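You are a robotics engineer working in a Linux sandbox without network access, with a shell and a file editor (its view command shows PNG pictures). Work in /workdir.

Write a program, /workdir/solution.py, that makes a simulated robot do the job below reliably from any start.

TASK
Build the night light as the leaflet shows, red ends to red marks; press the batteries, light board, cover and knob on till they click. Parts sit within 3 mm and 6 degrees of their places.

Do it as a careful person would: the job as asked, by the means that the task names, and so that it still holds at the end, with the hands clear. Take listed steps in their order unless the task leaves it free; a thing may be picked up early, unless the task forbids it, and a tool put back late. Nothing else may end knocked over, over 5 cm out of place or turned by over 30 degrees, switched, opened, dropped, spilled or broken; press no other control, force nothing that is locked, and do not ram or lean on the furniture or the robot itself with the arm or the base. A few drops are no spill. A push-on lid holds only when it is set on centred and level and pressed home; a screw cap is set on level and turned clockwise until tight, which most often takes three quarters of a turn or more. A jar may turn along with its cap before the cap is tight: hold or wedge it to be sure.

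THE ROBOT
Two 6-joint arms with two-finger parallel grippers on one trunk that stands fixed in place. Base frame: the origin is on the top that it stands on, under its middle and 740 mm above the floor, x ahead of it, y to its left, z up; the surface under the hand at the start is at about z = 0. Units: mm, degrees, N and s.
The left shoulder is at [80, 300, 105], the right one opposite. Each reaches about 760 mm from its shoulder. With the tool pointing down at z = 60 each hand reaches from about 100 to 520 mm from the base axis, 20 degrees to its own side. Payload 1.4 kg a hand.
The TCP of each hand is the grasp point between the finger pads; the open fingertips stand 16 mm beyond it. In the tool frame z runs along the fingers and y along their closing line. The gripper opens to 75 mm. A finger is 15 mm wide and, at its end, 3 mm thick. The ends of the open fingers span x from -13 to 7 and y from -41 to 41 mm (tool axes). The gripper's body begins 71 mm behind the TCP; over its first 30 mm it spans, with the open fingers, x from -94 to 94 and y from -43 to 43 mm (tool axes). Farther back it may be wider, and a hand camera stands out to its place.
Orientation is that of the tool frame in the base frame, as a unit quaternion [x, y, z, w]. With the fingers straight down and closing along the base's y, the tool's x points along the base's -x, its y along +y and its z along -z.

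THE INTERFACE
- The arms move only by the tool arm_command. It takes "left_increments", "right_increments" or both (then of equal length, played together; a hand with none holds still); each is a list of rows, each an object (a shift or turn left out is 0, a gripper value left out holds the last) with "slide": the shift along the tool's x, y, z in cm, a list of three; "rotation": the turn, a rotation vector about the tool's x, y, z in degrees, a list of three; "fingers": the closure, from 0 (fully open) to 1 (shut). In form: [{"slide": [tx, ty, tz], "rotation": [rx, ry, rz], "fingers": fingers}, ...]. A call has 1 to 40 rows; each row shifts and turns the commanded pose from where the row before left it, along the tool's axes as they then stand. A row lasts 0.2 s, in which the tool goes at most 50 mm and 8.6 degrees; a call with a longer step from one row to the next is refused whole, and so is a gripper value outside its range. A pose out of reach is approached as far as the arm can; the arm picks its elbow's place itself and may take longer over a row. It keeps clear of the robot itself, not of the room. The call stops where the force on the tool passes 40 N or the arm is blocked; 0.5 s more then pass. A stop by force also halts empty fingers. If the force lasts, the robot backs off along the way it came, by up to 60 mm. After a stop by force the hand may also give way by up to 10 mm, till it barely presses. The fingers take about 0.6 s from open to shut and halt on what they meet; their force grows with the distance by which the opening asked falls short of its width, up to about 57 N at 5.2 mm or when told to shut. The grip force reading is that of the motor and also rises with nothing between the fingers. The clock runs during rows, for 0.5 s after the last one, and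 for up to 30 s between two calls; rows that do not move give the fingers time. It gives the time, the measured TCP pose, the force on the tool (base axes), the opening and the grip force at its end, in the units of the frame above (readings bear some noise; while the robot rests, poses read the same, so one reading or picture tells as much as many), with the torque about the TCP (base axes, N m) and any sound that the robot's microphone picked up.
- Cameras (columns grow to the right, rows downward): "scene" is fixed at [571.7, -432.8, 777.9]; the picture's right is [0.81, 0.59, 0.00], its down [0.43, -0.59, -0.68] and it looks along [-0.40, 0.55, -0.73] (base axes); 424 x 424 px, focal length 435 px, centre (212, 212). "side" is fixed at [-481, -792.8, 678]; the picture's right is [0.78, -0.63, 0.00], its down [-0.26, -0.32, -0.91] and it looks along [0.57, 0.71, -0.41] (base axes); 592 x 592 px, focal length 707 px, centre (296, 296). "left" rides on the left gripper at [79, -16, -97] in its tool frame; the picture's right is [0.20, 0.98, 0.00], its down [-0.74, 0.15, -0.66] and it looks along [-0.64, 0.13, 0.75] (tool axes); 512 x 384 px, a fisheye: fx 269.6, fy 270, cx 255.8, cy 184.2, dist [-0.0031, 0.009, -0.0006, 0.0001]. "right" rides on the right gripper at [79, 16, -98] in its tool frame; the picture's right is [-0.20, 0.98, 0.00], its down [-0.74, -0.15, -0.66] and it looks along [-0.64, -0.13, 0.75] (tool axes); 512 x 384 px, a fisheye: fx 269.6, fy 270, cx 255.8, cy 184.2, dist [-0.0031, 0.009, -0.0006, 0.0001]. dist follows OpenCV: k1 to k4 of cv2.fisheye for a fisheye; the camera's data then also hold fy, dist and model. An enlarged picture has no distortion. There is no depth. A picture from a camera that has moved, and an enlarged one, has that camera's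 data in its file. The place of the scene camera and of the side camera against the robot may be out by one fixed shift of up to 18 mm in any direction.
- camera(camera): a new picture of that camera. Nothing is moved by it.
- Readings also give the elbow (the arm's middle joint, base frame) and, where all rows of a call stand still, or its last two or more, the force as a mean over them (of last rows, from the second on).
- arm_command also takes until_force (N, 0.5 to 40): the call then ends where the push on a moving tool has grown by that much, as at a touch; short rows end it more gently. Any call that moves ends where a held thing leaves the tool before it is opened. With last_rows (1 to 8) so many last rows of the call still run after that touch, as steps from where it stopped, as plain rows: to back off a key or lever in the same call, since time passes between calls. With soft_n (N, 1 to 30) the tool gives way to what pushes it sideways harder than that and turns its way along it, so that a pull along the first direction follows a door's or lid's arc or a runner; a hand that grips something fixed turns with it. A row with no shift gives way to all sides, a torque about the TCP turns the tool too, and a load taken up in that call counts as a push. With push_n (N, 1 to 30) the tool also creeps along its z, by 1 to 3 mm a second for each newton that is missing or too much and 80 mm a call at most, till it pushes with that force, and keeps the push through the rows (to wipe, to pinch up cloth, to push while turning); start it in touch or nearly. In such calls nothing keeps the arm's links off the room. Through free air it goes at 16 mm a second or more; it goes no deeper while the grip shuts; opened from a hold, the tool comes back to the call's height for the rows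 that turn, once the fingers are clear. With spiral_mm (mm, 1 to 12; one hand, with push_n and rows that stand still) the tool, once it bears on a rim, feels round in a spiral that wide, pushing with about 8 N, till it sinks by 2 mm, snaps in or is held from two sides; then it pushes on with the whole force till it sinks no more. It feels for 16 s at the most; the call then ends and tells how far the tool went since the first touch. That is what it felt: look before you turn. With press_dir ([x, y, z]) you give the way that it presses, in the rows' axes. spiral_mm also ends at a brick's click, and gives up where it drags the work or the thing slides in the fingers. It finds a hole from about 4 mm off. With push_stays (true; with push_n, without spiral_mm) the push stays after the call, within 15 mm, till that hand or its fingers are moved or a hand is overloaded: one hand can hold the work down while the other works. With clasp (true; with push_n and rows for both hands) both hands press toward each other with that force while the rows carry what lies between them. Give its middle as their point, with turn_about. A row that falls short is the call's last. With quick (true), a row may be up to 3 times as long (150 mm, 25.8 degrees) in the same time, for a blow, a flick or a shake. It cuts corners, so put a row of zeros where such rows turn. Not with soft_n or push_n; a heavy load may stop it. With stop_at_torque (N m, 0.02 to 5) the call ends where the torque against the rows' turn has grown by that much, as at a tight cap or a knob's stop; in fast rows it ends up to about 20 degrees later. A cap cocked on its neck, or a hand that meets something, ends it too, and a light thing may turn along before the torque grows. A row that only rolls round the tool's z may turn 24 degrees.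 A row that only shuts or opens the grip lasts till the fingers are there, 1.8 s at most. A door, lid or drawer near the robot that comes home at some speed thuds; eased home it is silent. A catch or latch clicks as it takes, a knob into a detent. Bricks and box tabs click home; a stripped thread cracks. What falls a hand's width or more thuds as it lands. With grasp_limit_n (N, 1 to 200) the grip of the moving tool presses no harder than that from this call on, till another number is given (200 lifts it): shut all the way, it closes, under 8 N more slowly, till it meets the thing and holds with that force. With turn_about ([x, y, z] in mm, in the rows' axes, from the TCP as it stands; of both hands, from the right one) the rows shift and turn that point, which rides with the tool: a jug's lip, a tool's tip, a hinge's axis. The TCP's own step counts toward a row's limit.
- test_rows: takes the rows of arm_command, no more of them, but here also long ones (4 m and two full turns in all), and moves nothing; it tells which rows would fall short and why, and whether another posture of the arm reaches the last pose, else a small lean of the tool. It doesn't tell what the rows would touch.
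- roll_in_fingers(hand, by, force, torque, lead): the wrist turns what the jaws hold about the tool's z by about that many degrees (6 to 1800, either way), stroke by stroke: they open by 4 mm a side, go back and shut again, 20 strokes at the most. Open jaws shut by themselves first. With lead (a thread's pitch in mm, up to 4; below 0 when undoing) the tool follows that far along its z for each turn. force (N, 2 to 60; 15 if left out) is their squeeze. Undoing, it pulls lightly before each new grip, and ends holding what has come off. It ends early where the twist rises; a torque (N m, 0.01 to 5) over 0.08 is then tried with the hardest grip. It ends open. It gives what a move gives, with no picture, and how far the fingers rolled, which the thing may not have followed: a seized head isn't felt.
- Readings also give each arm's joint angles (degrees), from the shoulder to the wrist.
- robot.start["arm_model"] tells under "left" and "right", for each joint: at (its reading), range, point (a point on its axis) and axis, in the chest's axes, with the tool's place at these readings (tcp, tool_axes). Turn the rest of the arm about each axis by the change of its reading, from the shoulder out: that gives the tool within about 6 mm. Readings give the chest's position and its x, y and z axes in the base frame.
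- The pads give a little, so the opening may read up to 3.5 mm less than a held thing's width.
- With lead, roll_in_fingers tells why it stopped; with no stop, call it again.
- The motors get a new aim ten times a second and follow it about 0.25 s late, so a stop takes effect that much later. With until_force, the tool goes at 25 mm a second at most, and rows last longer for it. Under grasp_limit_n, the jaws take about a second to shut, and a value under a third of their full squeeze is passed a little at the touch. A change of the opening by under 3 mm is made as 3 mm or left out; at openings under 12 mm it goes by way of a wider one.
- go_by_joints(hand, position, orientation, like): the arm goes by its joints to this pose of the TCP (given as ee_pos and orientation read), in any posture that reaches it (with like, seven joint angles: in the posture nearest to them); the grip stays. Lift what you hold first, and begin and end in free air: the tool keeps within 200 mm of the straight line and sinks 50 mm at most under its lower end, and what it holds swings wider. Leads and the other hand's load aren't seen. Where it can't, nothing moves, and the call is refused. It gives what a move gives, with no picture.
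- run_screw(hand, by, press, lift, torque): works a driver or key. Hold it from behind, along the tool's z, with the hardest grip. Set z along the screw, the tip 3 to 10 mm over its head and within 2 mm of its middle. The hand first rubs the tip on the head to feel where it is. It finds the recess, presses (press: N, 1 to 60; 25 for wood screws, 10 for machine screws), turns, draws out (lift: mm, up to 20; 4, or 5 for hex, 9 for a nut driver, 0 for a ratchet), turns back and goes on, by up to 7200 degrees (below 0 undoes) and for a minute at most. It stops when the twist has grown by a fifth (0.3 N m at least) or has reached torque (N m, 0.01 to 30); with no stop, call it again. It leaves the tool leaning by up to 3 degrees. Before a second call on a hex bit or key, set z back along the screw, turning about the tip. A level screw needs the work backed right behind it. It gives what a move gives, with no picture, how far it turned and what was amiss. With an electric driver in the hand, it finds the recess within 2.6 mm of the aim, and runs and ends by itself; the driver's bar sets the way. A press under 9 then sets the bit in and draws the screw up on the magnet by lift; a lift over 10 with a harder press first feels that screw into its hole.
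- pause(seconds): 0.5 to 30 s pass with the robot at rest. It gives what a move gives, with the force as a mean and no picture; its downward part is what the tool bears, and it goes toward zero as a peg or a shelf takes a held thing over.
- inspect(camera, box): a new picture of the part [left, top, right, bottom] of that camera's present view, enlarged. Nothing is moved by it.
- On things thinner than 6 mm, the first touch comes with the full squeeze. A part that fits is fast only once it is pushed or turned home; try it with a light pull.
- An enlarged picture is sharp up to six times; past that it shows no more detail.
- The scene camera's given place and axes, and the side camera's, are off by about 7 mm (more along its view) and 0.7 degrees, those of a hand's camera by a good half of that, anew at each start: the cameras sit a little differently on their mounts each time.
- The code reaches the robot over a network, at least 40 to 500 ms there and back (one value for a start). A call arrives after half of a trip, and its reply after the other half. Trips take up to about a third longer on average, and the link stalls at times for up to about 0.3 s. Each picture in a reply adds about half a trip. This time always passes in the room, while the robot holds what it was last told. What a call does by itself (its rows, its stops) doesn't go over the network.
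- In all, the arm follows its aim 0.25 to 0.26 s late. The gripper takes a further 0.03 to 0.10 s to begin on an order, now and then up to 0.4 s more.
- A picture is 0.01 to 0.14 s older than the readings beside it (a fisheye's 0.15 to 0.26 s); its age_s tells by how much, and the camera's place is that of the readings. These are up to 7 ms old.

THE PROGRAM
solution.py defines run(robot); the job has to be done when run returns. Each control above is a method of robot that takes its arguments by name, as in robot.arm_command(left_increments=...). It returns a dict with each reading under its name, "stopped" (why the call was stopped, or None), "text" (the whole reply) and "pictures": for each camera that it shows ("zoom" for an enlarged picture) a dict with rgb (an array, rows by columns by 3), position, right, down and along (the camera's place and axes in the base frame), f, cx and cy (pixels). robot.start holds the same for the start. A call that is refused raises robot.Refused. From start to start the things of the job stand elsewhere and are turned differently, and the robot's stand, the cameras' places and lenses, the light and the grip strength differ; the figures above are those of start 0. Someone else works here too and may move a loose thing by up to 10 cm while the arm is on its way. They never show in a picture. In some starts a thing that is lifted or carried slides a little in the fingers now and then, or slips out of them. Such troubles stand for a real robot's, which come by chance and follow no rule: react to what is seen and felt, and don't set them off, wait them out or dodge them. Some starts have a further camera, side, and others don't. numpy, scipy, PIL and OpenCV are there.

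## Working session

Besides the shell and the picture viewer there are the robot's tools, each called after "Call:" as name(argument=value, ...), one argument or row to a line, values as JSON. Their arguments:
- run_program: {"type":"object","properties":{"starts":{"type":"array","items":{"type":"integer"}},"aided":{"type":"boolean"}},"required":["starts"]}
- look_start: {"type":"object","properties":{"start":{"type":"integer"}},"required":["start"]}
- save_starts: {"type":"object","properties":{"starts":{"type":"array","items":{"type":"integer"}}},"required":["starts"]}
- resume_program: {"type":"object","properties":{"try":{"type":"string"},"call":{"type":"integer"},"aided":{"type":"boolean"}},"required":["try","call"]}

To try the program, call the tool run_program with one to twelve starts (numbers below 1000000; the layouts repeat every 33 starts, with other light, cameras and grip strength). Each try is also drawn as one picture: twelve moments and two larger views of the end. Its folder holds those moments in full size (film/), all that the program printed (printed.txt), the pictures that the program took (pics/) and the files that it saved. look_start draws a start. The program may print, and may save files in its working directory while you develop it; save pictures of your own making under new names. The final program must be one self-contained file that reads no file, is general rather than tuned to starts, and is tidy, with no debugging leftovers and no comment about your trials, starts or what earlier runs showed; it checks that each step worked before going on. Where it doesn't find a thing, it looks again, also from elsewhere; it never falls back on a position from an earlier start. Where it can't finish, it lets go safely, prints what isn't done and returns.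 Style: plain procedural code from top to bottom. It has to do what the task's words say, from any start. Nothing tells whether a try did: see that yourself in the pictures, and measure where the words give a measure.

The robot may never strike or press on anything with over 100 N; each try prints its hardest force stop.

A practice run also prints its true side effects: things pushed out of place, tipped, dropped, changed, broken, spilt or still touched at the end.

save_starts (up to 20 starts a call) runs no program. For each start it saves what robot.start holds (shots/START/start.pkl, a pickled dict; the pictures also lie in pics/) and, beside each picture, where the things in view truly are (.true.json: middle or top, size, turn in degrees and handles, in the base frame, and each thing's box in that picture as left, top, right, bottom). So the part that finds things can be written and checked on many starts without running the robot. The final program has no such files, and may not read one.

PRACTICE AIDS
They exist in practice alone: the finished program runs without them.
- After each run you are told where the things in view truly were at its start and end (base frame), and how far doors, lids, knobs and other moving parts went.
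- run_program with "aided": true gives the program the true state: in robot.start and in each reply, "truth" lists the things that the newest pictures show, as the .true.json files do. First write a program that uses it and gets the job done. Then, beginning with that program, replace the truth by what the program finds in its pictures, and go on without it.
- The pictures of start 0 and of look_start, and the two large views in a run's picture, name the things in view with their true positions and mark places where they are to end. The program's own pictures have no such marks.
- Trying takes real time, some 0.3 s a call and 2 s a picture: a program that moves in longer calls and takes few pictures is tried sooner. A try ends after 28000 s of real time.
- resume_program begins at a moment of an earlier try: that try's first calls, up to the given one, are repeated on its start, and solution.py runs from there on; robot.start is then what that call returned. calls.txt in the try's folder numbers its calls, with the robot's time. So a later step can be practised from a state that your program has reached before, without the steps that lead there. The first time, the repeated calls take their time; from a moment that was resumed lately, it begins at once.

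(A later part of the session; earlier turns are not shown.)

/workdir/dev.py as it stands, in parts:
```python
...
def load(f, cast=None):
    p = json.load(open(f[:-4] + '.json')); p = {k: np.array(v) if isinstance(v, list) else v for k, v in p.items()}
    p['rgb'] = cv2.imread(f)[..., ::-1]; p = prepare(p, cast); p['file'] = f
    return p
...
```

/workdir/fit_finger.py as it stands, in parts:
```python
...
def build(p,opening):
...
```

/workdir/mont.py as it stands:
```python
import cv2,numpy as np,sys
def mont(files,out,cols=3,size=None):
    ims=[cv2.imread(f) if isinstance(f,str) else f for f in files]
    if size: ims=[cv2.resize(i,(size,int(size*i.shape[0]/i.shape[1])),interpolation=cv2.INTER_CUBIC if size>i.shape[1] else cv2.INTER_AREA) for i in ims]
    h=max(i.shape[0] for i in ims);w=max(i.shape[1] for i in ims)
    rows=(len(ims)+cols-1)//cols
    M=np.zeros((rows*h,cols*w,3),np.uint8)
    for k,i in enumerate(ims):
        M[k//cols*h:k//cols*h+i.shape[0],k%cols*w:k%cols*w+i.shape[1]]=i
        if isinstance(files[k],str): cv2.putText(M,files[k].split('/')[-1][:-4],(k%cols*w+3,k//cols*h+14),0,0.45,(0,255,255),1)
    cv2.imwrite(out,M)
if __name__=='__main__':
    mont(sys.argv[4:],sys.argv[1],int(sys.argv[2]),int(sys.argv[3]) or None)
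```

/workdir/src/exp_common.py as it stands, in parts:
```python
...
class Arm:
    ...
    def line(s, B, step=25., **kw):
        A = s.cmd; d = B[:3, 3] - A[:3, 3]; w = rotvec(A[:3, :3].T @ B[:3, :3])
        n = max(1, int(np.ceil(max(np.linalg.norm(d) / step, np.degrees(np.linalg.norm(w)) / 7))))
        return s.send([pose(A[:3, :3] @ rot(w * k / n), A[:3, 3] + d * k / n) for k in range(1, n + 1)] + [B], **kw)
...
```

```bash
cd /workdir
mkdir -p lib && cat > lib/10_geometry.py <<'EOF'
"""Builds the night light: two batteries, light board, cover, knob and four panels go onto the lamp base.

All lengths are in mm. A pose is a 4 x 4 matrix; most functions also take stacks of poses.
"""
import cv2
import numpy as np
from scipy.spatial import ConvexHull
from scipy.spatial.transform import Rotation

X, Y, Z = range(3)


# ---------------------------------------------------------------- poses

def shift(x=0.0, y=0.0, z=0.0):
    offset = np.stack(np.broadcast_arrays(x, y, z), -1)
    T = np.tile(np.eye(4), offset.shape[:-1] + (1, 1))
    T[..., :3, 3] = offset
    return T


def turn(axis, degrees):
    angle, i, j = np.radians(degrees), (axis + 1) % 3, (axis + 2) % 3
    T = np.tile(np.eye(4), np.shape(angle) + (1, 1))
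    T[..., i, i] = T[..., j, j] = np.cos(angle)
    T[..., j, i], T[..., i, j] = np.sin(angle), -np.sin(angle)
    return T


def pose(axes, position):
    T = shift(*position)
    T[:3, :3] = axes
    return T


def inv(T):
    return np.linalg.inv(T)


def apply(T, points):
    return np.asarray(points, float) @ np.swapaxes(T[..., :3, :3], -1, -2) + (T[..., None, :3, 3] if T.ndim > 2 else T[:3, 3])


def nudge(step):
    """The pose that shifts by step[:3] and turns by the rotation vector step[3:] (degrees)."""
    step = np.asarray(step, float)
    T = shift(step[..., 0], step[..., 1], step[..., 2])
    T[..., :3, :3] = Rotation.from_rotvec(np.radians(step[..., 3:].reshape(-1, 3))).as_matrix().reshape(T.shape[:-2] + (3, 3))
    return T


def gap(A, B):
    """The step, in A's axes, that nudges A to B."""
    D = inv(A) @ B
    spin = Rotation.from_matrix(D[..., :3, :3].reshape(-1, 3, 3)).as_rotvec().reshape(D.shape[:-2] + (3,))
    return np.concatenate([D[..., :3, 3], np.degrees(spin)], -1)


def length(v):
    return np.linalg.norm(v, axis=-1)


def spread(mm, degrees):
    """Covariance of a pose."""
    return np.diag(np.r_[np.broadcast_to(mm, 3), np.broadcast_to(degrees, 3)] ** 2.0)


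def ramp(x, low, high):
    return np.clip((x - low) / (high - low), 0.0, 1.0)


# ---------------------------------------------------------------- the arms

SIDE = {"left": 1.0, "right": -1.0}
FOOT = {hand: shift(60, 300 * side, 105) for hand, side in SIDE.items()}
SHOULDER, UPPER, FORE, BEND, WRIST = 20.0, 264.0, 252.25, 13.75, 74.0
WRIST_TO_TCP = shift(44.0, 0, 166.3)
DOWN = turn(Y, 180)


def frames(q, hand):
    """Frames of the upper arm, forearm, wrist link, roll housing and tool at the joint angles q."""
    q = np.moveaxis(np.asarray(q, float), -1, 0)
    upper = FOOT[hand] @ turn(Z, q[0]) @ shift(SHOULDER) @ turn(Y, q[1])
    fore = upper @ shift(z=UPPER) @ turn(Y, q[2] - BEND)
    wrist = fore @ shift(z=FORE) @ turn(Y, q[3] + BEND)
    housing = wrist @ shift(z=WRIST) @ turn(X, q[4])
    return upper, fore, wrist, housing, housing @ turn(Z, q[5]) @ WRIST_TO_TCP


def solve_joints(tool, hand):
    """Elbow-up joint angles for a tool pose; where the arm is too short, the elbow is straight."""
    W = inv(FOOT[hand]) @ tool @ inv(WRIST_TO_TCP)
    swing = np.degrees(np.arctan2(W[..., 1, 3], W[..., 0, 3]))
    M = turn(Z, -swing) @ W
    pitch = np.arctan2(-M[..., 0, 2], -M[..., 2, 2]) + np.pi
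    r, z = M[..., 0, 3] - SHOULDER - WRIST * np.sin(pitch), M[..., 2, 3] - WRIST * np.cos(pitch)
    fold = np.arccos(np.clip((r * r + z * z - UPPER ** 2 - FORE ** 2) / (2 * UPPER * FORE), -1, 1))
    lift = np.arctan2(r, z) - np.arctan2(FORE * np.sin(fold), UPPER + FORE * np.cos(fold))
    tilt, roll = -np.arcsin(np.clip(M[..., 1, 2], -1, 1)), np.arctan2(M[..., 1, 0], M[..., 1, 1])
    lift, fold, pitch, tilt, roll = np.degrees([lift, fold, pitch, tilt, roll])
    return np.stack([swing, lift, fold + BEND, pitch - lift - fold - BEND, tilt, roll], -1)


def joint_room(q):
    """Degrees by which the joints stay inside their working ranges."""
    low, high = np.array([(-148, 148), (-88, 118), (24, 175), (-88, 88), (-80, 80), (-118, 118)]).T
    return np.minimum(q - low, high - q).min(-1)


# An arm's errors: joint offsets, the pose of its foot, the sag of four joints, and what is left over at the tool.
ARM_SPREAD = np.r_[2, 2, 2, 3.5, 3, 3, 12, 8, 8, 1, 1.5, 0.3, 0.4, 0.4, 1.5, 1.5, 0.7, 0.7, 0.7, 0.22, 0.22, 0.22]
OFFSETS, STAND, SAG, LEFT_OVER = slice(0, 6), slice(6, 12), slice(12, 16), slice(16, 22)


def joint_errors(errors, q, hand):
    *links, tool = frames(q, hand)
    weight = tool[..., :3, :] @ [-35, 0, -90, 1]
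    levers = [np.cross(link[..., :3, axis], weight - link[..., :3, 3])[..., 2] for link, axis in zip(links, (Y, Y, Y, X))]
    sag = -errors[..., SAG] * np.stack(levers, -1) / 300
    return errors[..., OFFSETS] + np.concatenate([0 * sag[..., :1], sag, 0 * sag[..., :1]], -1)


def true_frames(errors, q, hand):
    """Where the links and the tool truly are when the joints read q."""
    stand = FOOT[hand] @ nudge(errors[..., STAND]) @ inv(FOOT[hand])
    *links, tool = (stand @ link for link in frames(q + joint_errors(errors, q, hand), hand))
    return links + [tool @ nudge(errors[LEFT_OVER] if errors.ndim == 1 else errors[..., LEFT_OVER])]


def true_joints(errors, tool, hand):
    """What the joints must read for the tool to be truly at this pose."""
    stand = FOOT[hand] @ nudge(errors[STAND]) @ inv(FOOT[hand])
    q = solve_joints(inv(stand) @ tool @ inv(nudge(errors[LEFT_OVER])), hand)
    return q - joint_errors(errors, q - errors[OFFSETS], hand)


EOF
python3 - <<'EOF'
import re
s=open('/workdir/lib/10_geometry.py').read()
s=s.replace("nudge(errors[LEFT_OVER] if errors.ndim == 1 else errors[..., LEFT_OVER])","nudge(errors[..., LEFT_OVER])")
open('/workdir/lib/10_geometry.py','w').write(s)
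EOF
cat > lib/20_models.py <<'EOF'
# ---------------------------------------------------------------- shapes made of convex solids

# name: log(R/G), log(B/G) and log brightness against the grey table, and the spread of the hue in degrees
COLOURS = {
    "table": (0, 0, 0, 0), "dark": (0, 0, -1.2, 0), "white": (0, 0, 0.3, 0), "metal": (0, 0, -0.1, 0),
    "shade": (0, 0, -1.0, 0), "red": (0.9, -0.05, -0.7, 16), "orange": (0.6, -1.0, -0.5, 13),
    "wood": (0.16, -0.40, -0.1, 16), "yellow": (0.17, -0.8, -0.1, 14), "brown": (0.33, -0.30, -0.9, 14),
    "green": (-0.6, -0.6, -0.7, 14), "cell": (-0.5, -0.28, -0.8, 16), "blue": (-0.45, 0.52, -0.5, 20),
    "purple": (0.38, 0.62, -0.7, 22), "paper": (0, 0, 0.2, 0)}
NAMES = list(COLOURS)
TONES = np.array(list(COLOURS.values()), float)


def box(x, y, z):
    return np.array([(i, j, k) for i in x for j in y for k in z], float)


def drum(x, y, z, radius, sides=24):
    """An upright cylinder."""
    a = np.arange(sides) * 2 * np.pi / sides
    return np.array([(x + radius * np.cos(t), y + radius * np.sin(t), k) for k in z for t in a])


def patch(x, y, z):
    """A printed mark on a level face."""
    return box(x, y, (z, z + 0.05))


def model_of(solids):
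    """Planes and edges of a list of (corner points, colour name)."""
    planes, first, ends, normals, owner, count = [], [], [], [], [], 0
    for n, (points, _) in enumerate(solids):
        hull = ConvexHull(points)
        eq = hull.equations
        face = (np.abs(eq[:, None] - eq[None]).max(-1) < 1e-6).argmax(1)
        first.append(sum(map(len, planes)))
        planes.append(eq[np.unique(face)])
        for i, beside in enumerate(hull.neighbors):
            for k, j in enumerate(beside):
                if i < j and face[i] != face[j]:
                    ends.append(count + np.delete(hull.simplices[i], k))
                    normals.append((eq[i, :3], eq[j, :3]))
                    owner.append(n)
        count += len(points)
    return {"points": np.vstack([p for p, _ in solids]), "planes": np.vstack(planes).astype(np.float32),
            "first": np.array(first), "ends": np.array(ends), "normals": np.array(normals), "owner": np.array(owner),
            "colour": np.array([NAMES.index(c) for _, c in solids])}


# ---------------------------------------------------------------- the kit

PANELS = {"wave": "blue", "hill": "green", "mountain": "purple", "sun": "orange"}
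BATTERIES = ("first battery", "second battery")
SLOT_Y, RACK_Y, TAB = (2.5, 13.5, 24.5, 35.5), (-69, -23, 23, 69), 14.0
SHEET = shift(y=-96.5) @ turn(X, 62)


def base_solids():
    solids = [(box((-75, 75), (-50, 50), (0, 8)), "wood"),
              (np.vstack([box((-71.6, 71.6), (-46.6, 46.6), (8, 11)), box((-68.6, 68.6), (-43.6, 43.6), (14,))]), "dark"),
              (patch((-56.2, -48), (2.9, 35.1), 14), "red"),
              (drum(0, -28, (14, 28.5), 7.4, 12), "metal"), (drum(0, -28, (28.5, 52.5), 3, 12), "metal")]
    for side in (-1, 1):
        x = 40.1 * side
        solids += [(patch((-37.2, -26.9), (19 + 2.9 * side, 19 + 9.1 * side), 14), "yellow"),
                   (patch((x - 25.2, x - 16), (-11.7, -9.5), 14), "white"),
                   (patch((x + 16.1, x + 23.5), (-10, -7.3), 14), "red"), (patch((x + 18.5, x + 21.1), (-12.3, -4.9), 14), "red"),
                   (box((x + 25.8, x + 28.5), (-33.9, -22.1), (14, 28.7)), "red"),
                   (box((x - 25.8, x - 28.5), (-33.9, -22.1), (14, 28.7)), "metal"),
                   (box((-44.5, 44.5), (19 + 19 * side, 19 + 22.3 * side), (14, 17)), "dark"),
                   (box((41 * side, 44.5 * side), (0, 38), (14, 17)), "dark")]
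        solids += [(box((x + 18 * a, x + 24 * a), (-28 + 7.6 * b, -28 + 10 * b), (14, 24)), "dark")
                   for a in (-1, 1) for b in (-1, 1)]
    return solids


def cover_solids():
    slots = [(patch((-30.5, 30.5), (y - 2.45, y + 2.45), 43.2), "shade") for y in SLOT_Y]
    return [(box((-75, 75), (-50, 50), (0, 31.8)), "wood"), (box((-42, 42), (-5.7, 43.7), (31.8, 43.2)), "wood"),
            (drum(0, -28, (31.8, 31.85), 4.55, 12), "shade")] + slots


def board_solids():
    diodes = [(patch((x - 1.8, x + 1.8), (y - 1.85, y + 1.85), 14.3), "yellow")
              for x in -21 + 10.41 * np.arange(6) for y in (-7.77, 7.77)]
    return [(box((-40, 40), (-18, 18), (0, 14.25)), "white"), (patch((-37.8, -28.6), (-16.2, 16.2), 14.3), "red")] + diodes


def battery_solids():
    return [(drum(0, 0, ends, 7.1)[:, [2, 0, 1]], colour) for ends, colour in (((-25, 10.35), "cell"), ((10.35, 24.25), "red"))]


def knob_solids():
    return [(np.vstack([drum(0, 0, (0, 15), 10.9), drum(0, 0, (17,), 9.4)]), "dark")]


def panel_top(name, x):
    """Height of a panel's upper edge over the foot of its tab."""
    x = np.abs(x)
    if name == "wave":
        return 45 + 4 * np.cos(2 * np.pi * x / 30)
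    if name == "hill":
        return 64 - 9 * np.cos(2 * np.pi * x / 70)
    if name == "mountain":
        return np.interp(x, (0, 22, 38, 60), (100, 78, 90, 70))
    return np.where(x <= 42, 86 + np.sqrt(np.maximum(42 ** 2 - x ** 2, 0)), 80)


def slab(outline):
    return np.array([(x, y, z) for x, z in outline for y in (-2, 2)], float)


def panel_solids(name):
    if name == "sun":
        arc = np.linspace(0, np.pi, 19)
        pieces = [box((-60, 60), (-2, 2), (TAB, 80)), slab([(42, 70), *zip(42 * np.cos(arc), 86 + 42 * np.sin(arc)), (-42, 70)])]
    else:
        x = {"wave": np.linspace(-60, 60, 25), "hill": np.linspace(-60, 60, 19), "mountain": (-60, -38, -22, 0, 22, 38, 60)}[name]
        pieces = [slab([(a, TAB), (b, TAB), (a, panel_top(name, a)), (b, panel_top(name, b))]) for a, b in zip(x, x[1:])]
    return [(piece, PANELS[name]) for piece in [box((-30, 30), (-2, 2), (0, TAB))] + pieces]


def rack_solids():
    walls = [(box((-35, 35), (y + 2.5 * side, y + 8.5 * side), (6, 19)), "brown") for y in RACK_Y for side in (-1, 1)]
    return [(box((-35, 35), (-87, 87), (0, 6)), "brown")] + walls


def rest_solids():
    return [(box((-32, 32), (-40, 40), (0, 3)), "brown")]


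def leaflet_solids():
    return [(apply(SHEET, box((-210, 210), (0, 297), (-3, 0))), "paper")]


def hand_solids(opening):
    """The fingers and the gripper's body in the tool's frame."""
    sections = ((15.5, -4.7, 6.1, 0.1, 2.95), (2, -16.6, 6.15, 0, 5.25), (-13, -30.35, 6.55, 0.9, 7.9),
                (-46, -60.3, 6.2, 2.9, 22.05), (-58, -76.3, 6.2, 3.9, 26.5))
    solids = [(box((-94, 8), (-70, 70), (-92, -58)), "dark")]
    for side in (-1, 1):
        rings = [box((x0, x1), (side * (opening / 2 + y0), side * (opening / 2 + y1)), (z,)) for z, x0, x1, y0, y1 in sections]
        solids += [(np.vstack(pair), "dark") for pair in zip(rings, rings[1:])]
    return solids


MODELS = {name: model_of(solids) for name, solids in {
    "base": base_solids(), "cover": cover_solids(), "rack": rack_solids(), "board": board_solids(),
    **{name: battery_solids() for name in BATTERIES}, "knob": knob_solids(), "rest": rest_solids(),
    "leaflet": leaflet_solids(), **{name: panel_solids(name) for name in PANELS}}.items()}

# Plainer shapes, to keep clear of.
BULK = {name: model_of([(points, "dark") for points in solids]) for name, solids in {
    "base": [box((-75, 75), (-50, 50), (0, 14)), box((-45, 45), (-3, 41), (0, 17)), box((-7, 7), (-35, -21), (0, 29)),
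             box((-3, 3), (-31, -25), (0, 53))]
            + [box((x + 18 * a, x + 29 * a), (-38, -18), (0, 29)) for x in (-40, 40) for a in (-1, 1)],
    "cover": [box((-75, 75), (-50, 50), (0, 32)), box((-42, 42), (-5.7, 43.7), (0, 44))],
    "rack": [box((-35, 35), (-87, 87), (0, 19))], "board": [box((-40, 40), (-18, 18), (0, 14.3))],
    **{name: [drum(0, 0, (-25, 25), 7.3, 12)[:, [2, 0, 1]]] for name in BATTERIES}, "knob": [drum(0, 0, (0, 17), 11.2, 12)],
    "rest": [box((-32, 32), (-40, 40), (0, 3))] + [box((8 * a, 24 * a), (-32, 32), (0, 13)) for a in (-1, 1)],
    "leaflet": [np.vstack([box((-218, 218), (-105, 105), (0,)), box((-218, 218), (32, 55), (272,))])],
    **{name: [box((-60, 60), (-2, 2), (0, panel_top(name, np.arange(60)).max()))] for name in PANELS}}.items()}

# The order of the leaflet, and each part's place in the frame of the base.
PLACES = {"first battery": shift(-40.1, -28, 23), "second battery": shift(40.1, -28, 23), "board": shift(0, 19, 14),
          "cover": shift(0, 0, 8), "knob": shift(0, -28, 41),
          **{name: shift(0, y, 51.2 - TAB) for name, y in zip(PANELS, SLOT_Y)}}


EOF
cat > lib/50_room.py <<'EOF'
# ---------------------------------------------------------------- keeping clear

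def along(T, start, end, radius, count):
    """A row of balls (x, y, z, radius) fixed to the frames T."""
    centres = apply(T, np.linspace(start, end, count))
    return np.concatenate([centres, np.full(centres.shape[:-1] + (1,), float(radius))], -1)


def hand_balls(hand, opening):
    """Balls (x, y, z, radius) that cover the hand, in the tool's frame."""
    finger = ((14, -3.5, 4.5, 1.5, 2), (8, -9, 4, 2.2, 2.5), (2, -14, 3.5, 2.6, 3), (-5, -20, 3, 3.3, 4),
              (-13, -26, 2, 4.4, 5), (-24, -35, 0, 7, 8), (-36, -45, -2, 10, 11), (-52, -80, -5, 14, 17))
    balls = [(x, side * (opening / 2 + y), z, r) for z, x0, x1, y, r in finger for x in np.linspace(x0, x1, 3) for side in (-1, 1)]
    balls += [(x, y, -78, 25) for x in (-76, -44, -12) for y in (-27, 27)] + [(-44, 0, -112, 38), (-44, 0, -145, 38)]
    return np.array(balls + [(x, -SIDE[hand] * y, z, r) for x, y, z, r in ((84, 16, -106, 25), (52, 8, -114, 16), (20, 0, -120, 18))])


def load_balls(name, grip):
    """Small balls along the edges of a held thing, in the tool's frame."""
    points = MODELS[name]["points"]
    low, high = points.min(0), points.max(0)
    grid = box(*(np.linspace(a, b, 2 + int((b - a) / 35)) for a, b in zip(low, high)))
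    return np.c_[apply(grip, grid), np.ones(len(grid))]


def body_balls(job, hand, q, balls):
    """At the joint angles q: the balls of the upper arm, and those of the rest of the arm with the given tool balls."""
    upper, fore, wrist, housing, tool = true_frames(arm_errors(job, hand), q, hand)
    centres = apply(tool, balls[:, :3])
    outer = [np.concatenate([centres, np.broadcast_to(balls[:, 3:], centres.shape[:-1] + (1,))], -1),
             along(wrist, (0, 0, 0), (-25, 0, WRIST), 55, 2), along(fore, (-45, 0, 20), (-10, 0, FORE - 50), 48, 5)]
    return along(upper, (0, 0, 0), (0, 0, UPPER), 48, 6), np.concatenate(outer, -2)


def surroundings(job, hand, poses):
    """What an arm has to keep clear of, with the things at the given poses."""
    shapes = [(BULK[name], T) for name, T in poses.items()] + [(PLATE, FOOT[h] @ shift(z=-105)) for h in SIDE]
    planes = [model["planes"] @ inv(T) for model, T in shapes]
    starts = np.cumsum([0] + [len(p) for p in planes])
    other = OTHER[hand]
    balls = [*body_balls(job, other, job["arms"][other]["q"], hand_balls(other, 75)[36:]),
             along(np.eye(4), (0, 0, 20), (0, 0, 60), 58, 2), along(np.eye(4), (-15, 0, 80), (-165, 0, 600), 36, 14)]
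    balls += [along(FOOT[h], (0, 0, -80), (0, 0, -20), 50, 3) for h in SIDE]
    return {"planes": np.vstack(planes).astype(np.float32), "balls": np.vstack(balls),
            "first": np.concatenate([start + model["first"] for start, (model, _) in zip(starts, shapes)]),
            "bounds": ConvexHull(job["known ground"]).equations, "floor": 0.0 if job["surveyed"] else 275.0}


def clearance(job, hand, q, balls, room):
    """Least distance between the arm and the room at each of the joint angles q."""
    upper, outer = body_balls(job, hand, q, balls)
    centres, radii, n = outer[..., :3], outer[..., 3], len(balls)
    outside = centres.astype(np.float32) @ room["planes"][:, :3].T + room["planes"][:, 3]
    free = np.maximum.reduceat(outside, room["first"], axis=-1).min(-1)
    free = np.minimum(free, WALL_GAP - (centres[..., :2] @ room["bounds"][:, :2].T + room["bounds"][:, 2]).max(-1))
    free = np.minimum(free, centres[..., 2] - room["floor"] + 1.5 * (radii < 3.5))
    squares = np.sum(centres ** 2, -1)[..., None] + np.sum(room["balls"][:, :3] ** 2, -1) - 2 * centres @ room["balls"][:, :3].T
    free = np.minimum(free, (np.sqrt(np.abs(squares)) - room["balls"][:, 3]).min(-1))
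    own = length(centres[..., :n, None, :] - upper[..., None, :, :3]) - upper[..., None, :, 3]
    free[..., :n] = np.minimum(free[..., :n], own.min(-1))
    return (free - radii).min(-1)


PLATE = model_of([(box((-40, 40), (-102, 102), (0, 12)), "dark")])
OTHER = {"left": "right", "right": "left"}
WALL_GAP = 175.0


def route(job, hand, goal, balls, room):
    """Joint angles to pass on the way to the goal, or None where no clear way is found."""
    start = job["arms"][hand]["q"]
    ends = clearance(job, hand, np.array([start, goal]), balls, room)

    def free(a, b):
        q = np.linspace(a, b, 2 + int(np.abs((b - a) * JOINT_TRAVEL).sum() / 14))
        near = [end - 1.0 + 0.08 * np.abs((q - p) * JOINT_TRAVEL).sum(-1) for end, p in zip(ends, (start, goal))]
        need = np.minimum(22.0, np.minimum(*near))
        return all((clearance(job, hand, q[k::5], balls, room) > need[k::5]).all() for k in (2, 0, 4, 1, 3) if k < len(q))

    if free(start, goal):
        return [goal]
    random = job["random"]
    mix = random.uniform(-0.1, 1.1, (500, 6))
    mix[:250] = mix[:250, :1].round() + random.normal(0, 0.08, (250, 6))
    stops = start + mix * (goal - start) + random.normal(0, 1, (500, 6)) * [12, 10, 10, 12, 12, 12] * random.uniform(0.2, 2, (500, 1))
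    stops += random.uniform(0, 1, (500, 1)) * [0, 1, 1, 1, 1, 0] * (PARKED[hand] - stops)
    stops = stops[joint_room(stops) > 3]
    stops = stops[clearance(job, hand, stops, balls, room) > 25]
    first, last = (length((stops - end) * JOINT_TRAVEL) for end in (start, goal))
    for stop in stops[np.argsort(first + last)[:40]]:
        if free(stop, goal) and free(start, stop):
            return [stop, goal]
    outs = [stop for stop in stops[np.argsort(first)[:50:2]] if free(start, stop)]
    ins = [stop for stop in stops[np.argsort(last)[:50:2]] if free(stop, goal)]
    for a in outs[::2]:
        for b in ins[::2]:
            if free(a, b):
                return [a, b, goal]
    for a in outs[-3:]:
        for b in ins[-3:]:
            high = [np.r_[end[0], PARKED[hand][1:5], end[5]] for end in (a, b)]
            if free(a, high[0]) and free(*high) and free(high[1], b):
                return [a, *high, b, goal]
    return None


JOINT_TRAVEL = np.array([6.5, 6.5, 6.0, 4.5, 3.0, 2.0])
PARKED = {hand: np.array([8 * side, -35, 88, 80, 0, 0]) for hand, side in SIDE.items()}


EOF
cat > lib/60_grips.py <<'EOF'
# ---------------------------------------------------------------- choosing a grip

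def grip_pose(x, y, tip, heading, pitch):
    """The tool in a part's frame: fingertips down to the height tip over (x, y), pitched about their closing line."""
    tool = turn(Z, heading) @ DOWN @ turn(Y, pitch)
    lowest = apply(tool, [(-5, 0, 16), (6, 0, 16), (-17, 0, 2)])[:, 2].min()
    pad = apply(tool, (0, 0, 11))
    return shift(x - pad[0], y - pad[1], tip - lowest) @ tool


def grips_of(name):
    """The ways to hold a part: the tool's pose in its frame, the width there, a cost, and whether it can be fitted so."""
    pitches = np.arange(-30, 46, 5.0)
    if name in BATTERIES:
        spots = [(x, 0, -5.3, heading, 14.2, abs(x) * 2, x == 0) for x in (0, -12, 12) for heading in (0, 180)]
        spots += [(0, 0, -5.3, heading, 50.0, 30, False) for heading in (90, -90)]
    elif name == "board":
        spots = [(x, 0, 4.5, heading, 36.0, abs(x), abs(x) < 15) for x in (0, -10, 10, -30, 30) for heading in (0, 180)]
    elif name == "cover":
        spots = [(x, 19, 33.5, heading, 49.4, abs(x), abs(x) < 15) for x in (0, -12, 12, -25, 25) for heading in (0, 180)]
    elif name == "knob":
        spots = [(0, 0, 4.0, 0, 21.8, 0, True)]
    else:
        offsets, depth = {"wave": ((0, -30, 30), 17), "hill": ((-35, 35), 17), "mountain": ((0,), 22), "sun": ((0, -15, 15), 22)}[name]
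        spots = [(x, 0, panel_top(name, x) - depth, 0, 4.0, abs(x) * 0.3, True) for x in offsets]
    return [{"tool": grip_pose(x, y, tip, heading, pitch), "width": width, "cost": cost + 0.4 * abs(pitch) + 0.01 * pitch ** 2,
             "fits": fits and abs(pitch) <= 35} for x, y, tip, heading, width, cost, fits in spots for pitch in pitches]


def likes_of(name):
    """The turns after which a part is as it was."""
    return turn(Z, np.arange(0, 360, 15) if name == "knob" else (0, 180) if name in PANELS else (0,))


GRIPS = {name: grips_of(name) for name in PLACES}
RISE = {"first battery": 38, "second battery": 38, "board": 30, "cover": 55, "knob": 28, **{name: 28 for name in PANELS}}


def rate_stands(job, hand, name, where, grips, poses, play):
    """How well the hand gets to each grip on the part at the pose where, and straight up from there.

    Gives a score for each grip (very low where it does not) and the best of the part's like poses for it."""
    likes = where @ likes_of(name)
    tools = likes @ np.array([grip["tool"] for grip in grips])[:, None]
    q = true_joints(arm_errors(job, hand), shift(z=RISE[name] * np.array([0, 0.5, 1]))[:, None, None] @ tools, hand)
    reach = joint_room(q).min(0)
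    score = np.full(reach.shape, -1000.0)
    room = surroundings(job, hand, {other: T for other, T in poses.items() if other != name})
    whole = surroundings(job, hand, {**poses, name: where})
    widths = np.array([grip["width"] for grip in grips])[:, None]
    for width in np.unique(widths):
        fit = (widths == width) & (reach > 2)
        if fit.any():
            balls = hand_balls(hand, min(75, max(width + play, 13)))
            free = clearance(job, hand, q[:, fit], balls, whole).min(0)
            wide = clearance(job, hand, q[:, fit], balls[30:], room).min(0)
            score[fit] = np.where(free > 0.5, 3 * np.minimum(wide, 12) + 3 * np.minimum(reach[fit], 10), -1000)
    return score.max(1), likes[score.argmax(1)]


def direct_plans(job, name, source, target, poses):
    """Ways for one hand to take a part from the source pose to its target, best first."""
    grips = [grip for grip in GRIPS[name] if grip["fits"]]
    plans = []
    for hand in SIDE:
        set_down, ends = rate_stands(job, hand, name, target, grips, poses, 7)
        if set_down.max() > 0:
            pick_up, starts = rate_stands(job, hand, name, source, grips, poses, 12)
            plans += [{"hand": hand, "grip": grip, "source": a, "target": b, "score": s + t - grip["cost"]}
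                      for grip, a, b, s, t in zip(grips, starts, ends, pick_up, set_down) if min(s, t) > 0]
    return sorted(plans, key=lambda plan: -plan["score"])


EOF
cat > lib.py <<'EOF'
import json, glob, pickle, os, sys, time
for _f in sorted(glob.glob('/workdir/lib/*.py')): exec(compile(open(_f).read(), _f, 'exec'))
from mont import mont
np.set_printoptions(precision=2, suppress=True, linewidth=220)
TRUE = {'lamp base': 'base', 'slotted cover': 'cover', 'panel rack': 'rack', 'light board': 'board', 'battery': 'first battery', 'battery2': 'second battery', 'dimmer knob': 'knob', 'battery rest': 'rest', 'leaflet': 'leaflet', **{p + ' panel': p for p in PANELS}}
def true_pose(t):
    return shift(*t['centre'][:2], t['foot_top_z'][0] + (7.1 if t['name'] == 'battery' else 0)) @ turn(Z, t['yaw'])
def layout(s):
    th = {}
    for f in sorted(glob.glob(f'/workdir/shots/{s % 33}/pics/*.true.json')):
        for t in json.load(open(f))['things']:
            k = t['name']
            if k == 'battery' and 'battery' in th and np.hypot(*(np.array(th['battery']['centre']) - t['centre'])[:2]) > 10: k = 'battery2'
            th[k] = t
    return {TRUE[k]: true_pose(t) for k, t in th.items()}
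EOF
cat > plan_test.py <<'EOF'
from lib import *
def arm_errors(job,hand): return np.zeros(22)
import lib; lib.arm_errors=arm_errors
for s in range(33):
    poses=layout(s); st=pickle.load(open(f'shots/{s}/start.pkl','rb'))
    job={'arms':{h:{'q':PARKED[h]} for h in SIDE},'surveyed':True,'random':np.random.default_rng(0)}
    job['known ground']=np.vstack([[FOOT[h][:2,3] for h in SIDE],[st[h+'_ee_pos'][:2] for h in SIDE]]+[apply(T,BULK[n]['points'])[:,:2]*.0+T[:2,3] for n,T in poses.items()])
    out=[]; t=time.time()
    for name in PLACES:
        target=poses['base']@PLACES[name]
        P=direct_plans(job,name,poses[name],target,poses)
        if P:
            p=P[0]; z=p['grip']['tool'][:3,2]; out.append('%s%d/%d'%(p['hand'][0],p['score'],np.degrees(np.arccos(-z[2])).round()))
        else:
            can=[h[0] for h in SIDE if rate_stands(job,h,name,poses[name],GRIPS[name],poses,12)[0].max()>0]; put=[h[0] for h in SIDE if rate_stands(job,h,name,target,[g for g in GRIPS[name] if g['fits']],poses,7)[0].max()>0]
            out.append('**%s>%s'%(''.join(can),''.join(put)))
        poses[name]=target
    print('%2d'%s,' '.join('%-8s'%o for o in out),'%.1fs'%(time.time()-t))
EOF
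python3 plan_test.py
```

```text
 0 l64/25   l105/0   **l>lr   l127/10  l132/0   r126/0   l105/5   l94/20   l94/30   1.1s
 1 l115/0   l89/30   l115/0   l132/0   l132/0   l126/0   l106/5   l87/5    **lr>    0.7s
 2 **l>     l102/5   l110/10  l132/0   l124/10  l126/0   l105/5   l84/5    **lr>    0.6s
 3 **l>l    **l>l    l97/30   **l>l    l132/0   l125/5   l106/5   l90/20   **lr>l   0.5s
 4 l80/30   **l>lr   **l>lr   l132/0   l132/0   r121/0   l93/20   l86/30   l111/30  0.9s
 5 l115/0   l132/0   l114/5   l104/10  l132/0   l123/10  l91/5    **lr>l   **lr>    0.5s
 6 l60/30   r125/0   r104/10  l132/0   l132/0   l110/15  r89/15   r83/15   r111/30  0.7s
 7 l132/0   l132/0   l115/0   l132/0   l132/0   l123/10  l104/10  l94/20   l114/25  0.6s
 8 **lr>r   r129/5   r115/0   r129/5   r123/15  r125/5   r106/5   r100/10  r122/15  0.7s
 9 **l>lr   r100/5   **l>lr   r129/5   l120/20  r126/0   r106/5   r100/10  r87/25   0.9s
10 l115/0   l132/0   **l>l    l111/30  l132/0   l126/0   l106/5   l99/10   l123/15  0.5s
11 l132/0   l63/30   l115/0   l132/0   l132/0   r126/0   r106/5   r101/10  r114/20  0.8s
12 l115/25  **lr>r   r115/0   r132/0   r132/0   r126/0   r106/5   r90/5    r84/20   0.8s
13 **l>lr   r130/0   **l>lr   r127/10  r123/15  r126/0   r106/5   r102/10  r106/15  0.8s
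14 r128/0   r127/10  r115/0   r129/5   l121/15  r126/0   r106/5   r90/5    r97/15   0.7s
15 **>l     l110/25  **>l     l129/5   l132/0   l123/10  l104/10  l98/15   l114/25  0.4s
16 l115/0   **l>lr   r103/5   l132/0   l132/0   r120/0   l86/25   **r>l    **r>l    0.8s
17 **l>lr   **l>r    r115/0   r132/0   l111/30  r126/0   r103/10  r86/0    **r>     0.7s
18 l127/10  l115/25  **l>l    l127/10  l132/0   l123/10  l102/10  l61/30   **r>l    0.4s
19 **l>lr   l107/10  r114/5   l129/5   l132/0   r126/0   r106/5   r100/10  r91/20   0.9s
20 r125/10  l103/25  **lr>lr  r132/0   r127/10  r126/0   r106/5   r89/0    **r>l    0.8s
21 r127/10  l127/10  r115/0   l128/5   l132/0   r126/0   r106/5   r90/0    **r>l    0.9s
22 r127/5   **lr>lr  **l>r    r132/0   r132/0   r126/0   r106/5   r103/10  r123/15  0.7s
23 l112/0   r120/15  r111/5   r129/5   r132/0   r126/0   r106/5   r109/15  r107/25  0.8s
24 l101/5   l132/0   **l>l    l132/0   l132/0   l126/0   l101/0   l85/10   **lr>    0.6s
25 **l>lr   l132/0   l115/0   l125/5   l132/0   r125/5   r105/5   r99/15   r120/20  0.9s
26 l132/0   l123/15  l115/0   l129/5   l129/5   r125/5   r106/5   r98/15   r110/20  0.7s
27 r114/20  l115/0   **lr>lr  **lr>lr  r127/10  r126/0   r106/5   r101/10  r91/20   0.9s
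28 **l>l    **lr>l   l115/0   l132/0   l132/0   l125/5   l106/5   l100/10  l120/20  0.8s
29 l113/5   r132/0   r102/5   r132/0   r132/0   r126/0   r97/10   **r>l    **r>l    0.8s
30 l115/0   **l>lr   l108/15  r72/10   l132/0   r126/0   r97/15   r73/15   **lr>lr  0.9s
31 **l>lr   **l>lr   l110/5   l132/0   l132/0   l126/0   l106/5   l102/10  l117/20  0.7s
32 **l>lr   **l>lr   l113/5   l127/10  l132/0   r126/0   r106/5   r97/15   r106/25  0.8s
```

```bash
cd /workdir && python3 - <<'EOF'
s=open('lib/60_grips.py').read()
old=s[s.index('def grips_of(name):'):s.index('def likes_of')]
new='''def grips_of(name):
    """The ways to hold a part: the tool's pose in its frame, the width there, a cost, and whether it can be fitted so."""
    pitches, steepest = np.arange(-30, 46, 5.0), 35
    if name in BATTERIES:
        spots = [(x, 0, -5.3, heading, 14.2, abs(x) * 2, x == 0) for x in (0, -12, 12) for heading in (0, 180)]
        spots += [(0, 0, -5.3, heading, 50.0, 30, False) for heading in (90, -90)]
    elif name == "board":
        spots = [(x, 0, 4.5, heading, 36.0, abs(x), abs(x) < 15) for x in (0, -10, 10, -30, 30) for heading in (0, 180)]
    elif name == "cover":
        spots = [(x, 19, 33.5, heading, 49.4, abs(x), abs(x) < 15) for x in (0, -12, 12, -25, 25) for heading in (0, 180)]
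    elif name == "knob":
        spots = [(0, 0, 4.0, 0, 21.8, 0, True)]
    else:
        pitches, steepest = np.arange(-65, 66, 5.0), 65
        tips = {"wave": ((0, 32), (30, 32)), "hill": ((35, 55),), "mountain": ((0, 78), (36, 76)),
                "sun": ((0, 105), (20, 96), (28, 96))}[name]
        spots = [(x, 0, tip, 0, 4.0, abs(x) * 0.3, True) for offset, tip in tips for x in sorted({offset, -offset})]
    return [{"tool": grip_pose(x, y, tip, heading, pitch), "width": width, "cost": cost + 0.4 * abs(pitch) + 0.01 * pitch ** 2,
             "fits": fits and abs(pitch) <= steepest} for x, y, tip, heading, width, cost, fits in spots for pitch in pitches]


'''
s=s.replace(old,new).replace("**{name: 28 for name in PANELS}","**{name: 22 for name in PANELS}")
open('lib/60_grips.py','w').write(s)
s=open('lib/20_models.py').read()
s=s.replace('''    **{name: [box((-60, 60), (-2, 2), (0, panel_top(name, np.arange(60)).max()))] for name in PANELS}}.items()}''','''    "wave": [box((-60, 60), (-2, 2), (0, 49))], "hill": [box((-60, 60), (-2, 2), (0, 73))],
    "mountain": [slab([(-60, 0), (60, 0), (60, 70), (38, 90), (0, 100), (-38, 90), (-60, 70)])],
    "sun": [box((-60, 60), (-2, 2), (0, 80)), drum(0, 86, (-2, 2), 43, 12)[:, [0, 2, 1]]]}.items()}''')
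open('lib/20_models.py','w').write(s)
EOF
python3 plan_test.py | cut -c1-3,48-; python3 - <<'EOF'
import pickle
st=pickle.load(open('/workdir/shots/0/start.pkl','rb'))
print([ (j['range']) for j in st['arm_model']['left']['joints']] if 'joints' in st['arm_model']['left'] else st['arm_model']['left'])
EOF
```

```text
 0  l126/0   l116/10  l105/20  l105/30  1.3s
 1  l126/0   l121/0   r104/25  r105/35  0.9s
 2  l126/0   l120/0   r104/25  r105/35  0.8s
 3  l125/5   l116/10  l109/20  l87/45   0.7s
 4  r125/0   l109/20  l109/20  l111/30  1.2s
 5  l125/5   l108/15  l67/15   **lr>l   0.8s
 6  l112/20  r113/15  r109/20  r113/25  1.0s
 7  l123/10  l116/10  l109/20  l115/25  0.9s
 8  r125/5   r116/10  r109/20  r123/15  0.8s
 9  r126/0   r121/0   r109/5   r102/15  1.1s
10  l126/0   l121/0   l109/20  l123/15  0.6s
11  r126/0   r119/5   r109/20  r120/15  1.1s
12  r126/0   r121/0   r108/0   r103/15  1.0s
13  r126/0   r121/0   r108/20  r117/15  1.3s
14  r126/0   r121/0   r110/0   r105/10  1.0s
15  l125/5   l116/10  l109/20  l115/25  0.6s
16  r124/0   l105/25  l91/35   l77/55   1.0s
17  r126/0   r121/0   r104/0   r94/15   1.0s
18  l123/10  l116/10  l79/30   l46/65   0.6s
19  r126/0   r121/0   r116/10  r99/20   1.3s
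20  r126/0   r121/0   r109/0   r96/5    1.1s
21  r126/0   r121/0   r110/0   r88/10   1.2s
22  r126/0   r120/0   r109/20  r123/15  0.9s
23  r126/0   r121/0   r112/10  r114/20  1.1s
24  l126/0   l120/0   l91/5    l92/15   0.9s
25  r125/5   r116/10  r109/20  r123/15  1.2s
26  r126/0   r116/10  r108/15  r115/15  1.1s
27  r126/0   r120/0   r113/5   r104/15  1.3s
28  l125/5   l116/10  l109/20  l120/15  1.1s
29  r126/0   r114/10  r74/15   l52/65   0.9s
30  r126/0   r117/0   l94/35   r80/30   1.1s
31  l126/0   l119/5   l109/20  l120/20  1.0s
32  r126/0   r116/10  l109/20  r114/20  1.0s
{'at': [0.35, 25.58, 0.0, 76.12, 79.28, 89.65, 0.42], 'range': [[-148.0, 173.0], [-88.0, 118.0], [0.0, 0.0], [2.0, 175.0], [-88.0, 88.0], [2.0, 178.0], [-118.0, 118.0]], 'point': [[60.0, 300.0, -40.9], [80.0, 299.9, 0.0], [80.0, 299.9, 0.0], [194.0, 299.2, 238.2], [446.1, 297.6, 247.2], [484.3, 297.4, 172.5], [444.2, 297.4, 137.9]], 'axis': [[0.0, 0.0, -1.0], [0.0061, 1.0, 0.0], [0.0, 0.0, 0.0], [0.0061, 1.0, 0.0], [0.0061, 1.0, 0.0], [0.9998, -0.0061, -0.0173], [0.0173, 0.006, 0.9998]], 'slides': [False, False, False, False, False, False, False], 'tcp': [397.9, 296.6, 7.7], 'tool_axes': [[-0.9999, -0.0012, 0.0173], [-0.0013, 1.0, -0.006], [-0.0173, -0.006, -0.9998]]}
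```

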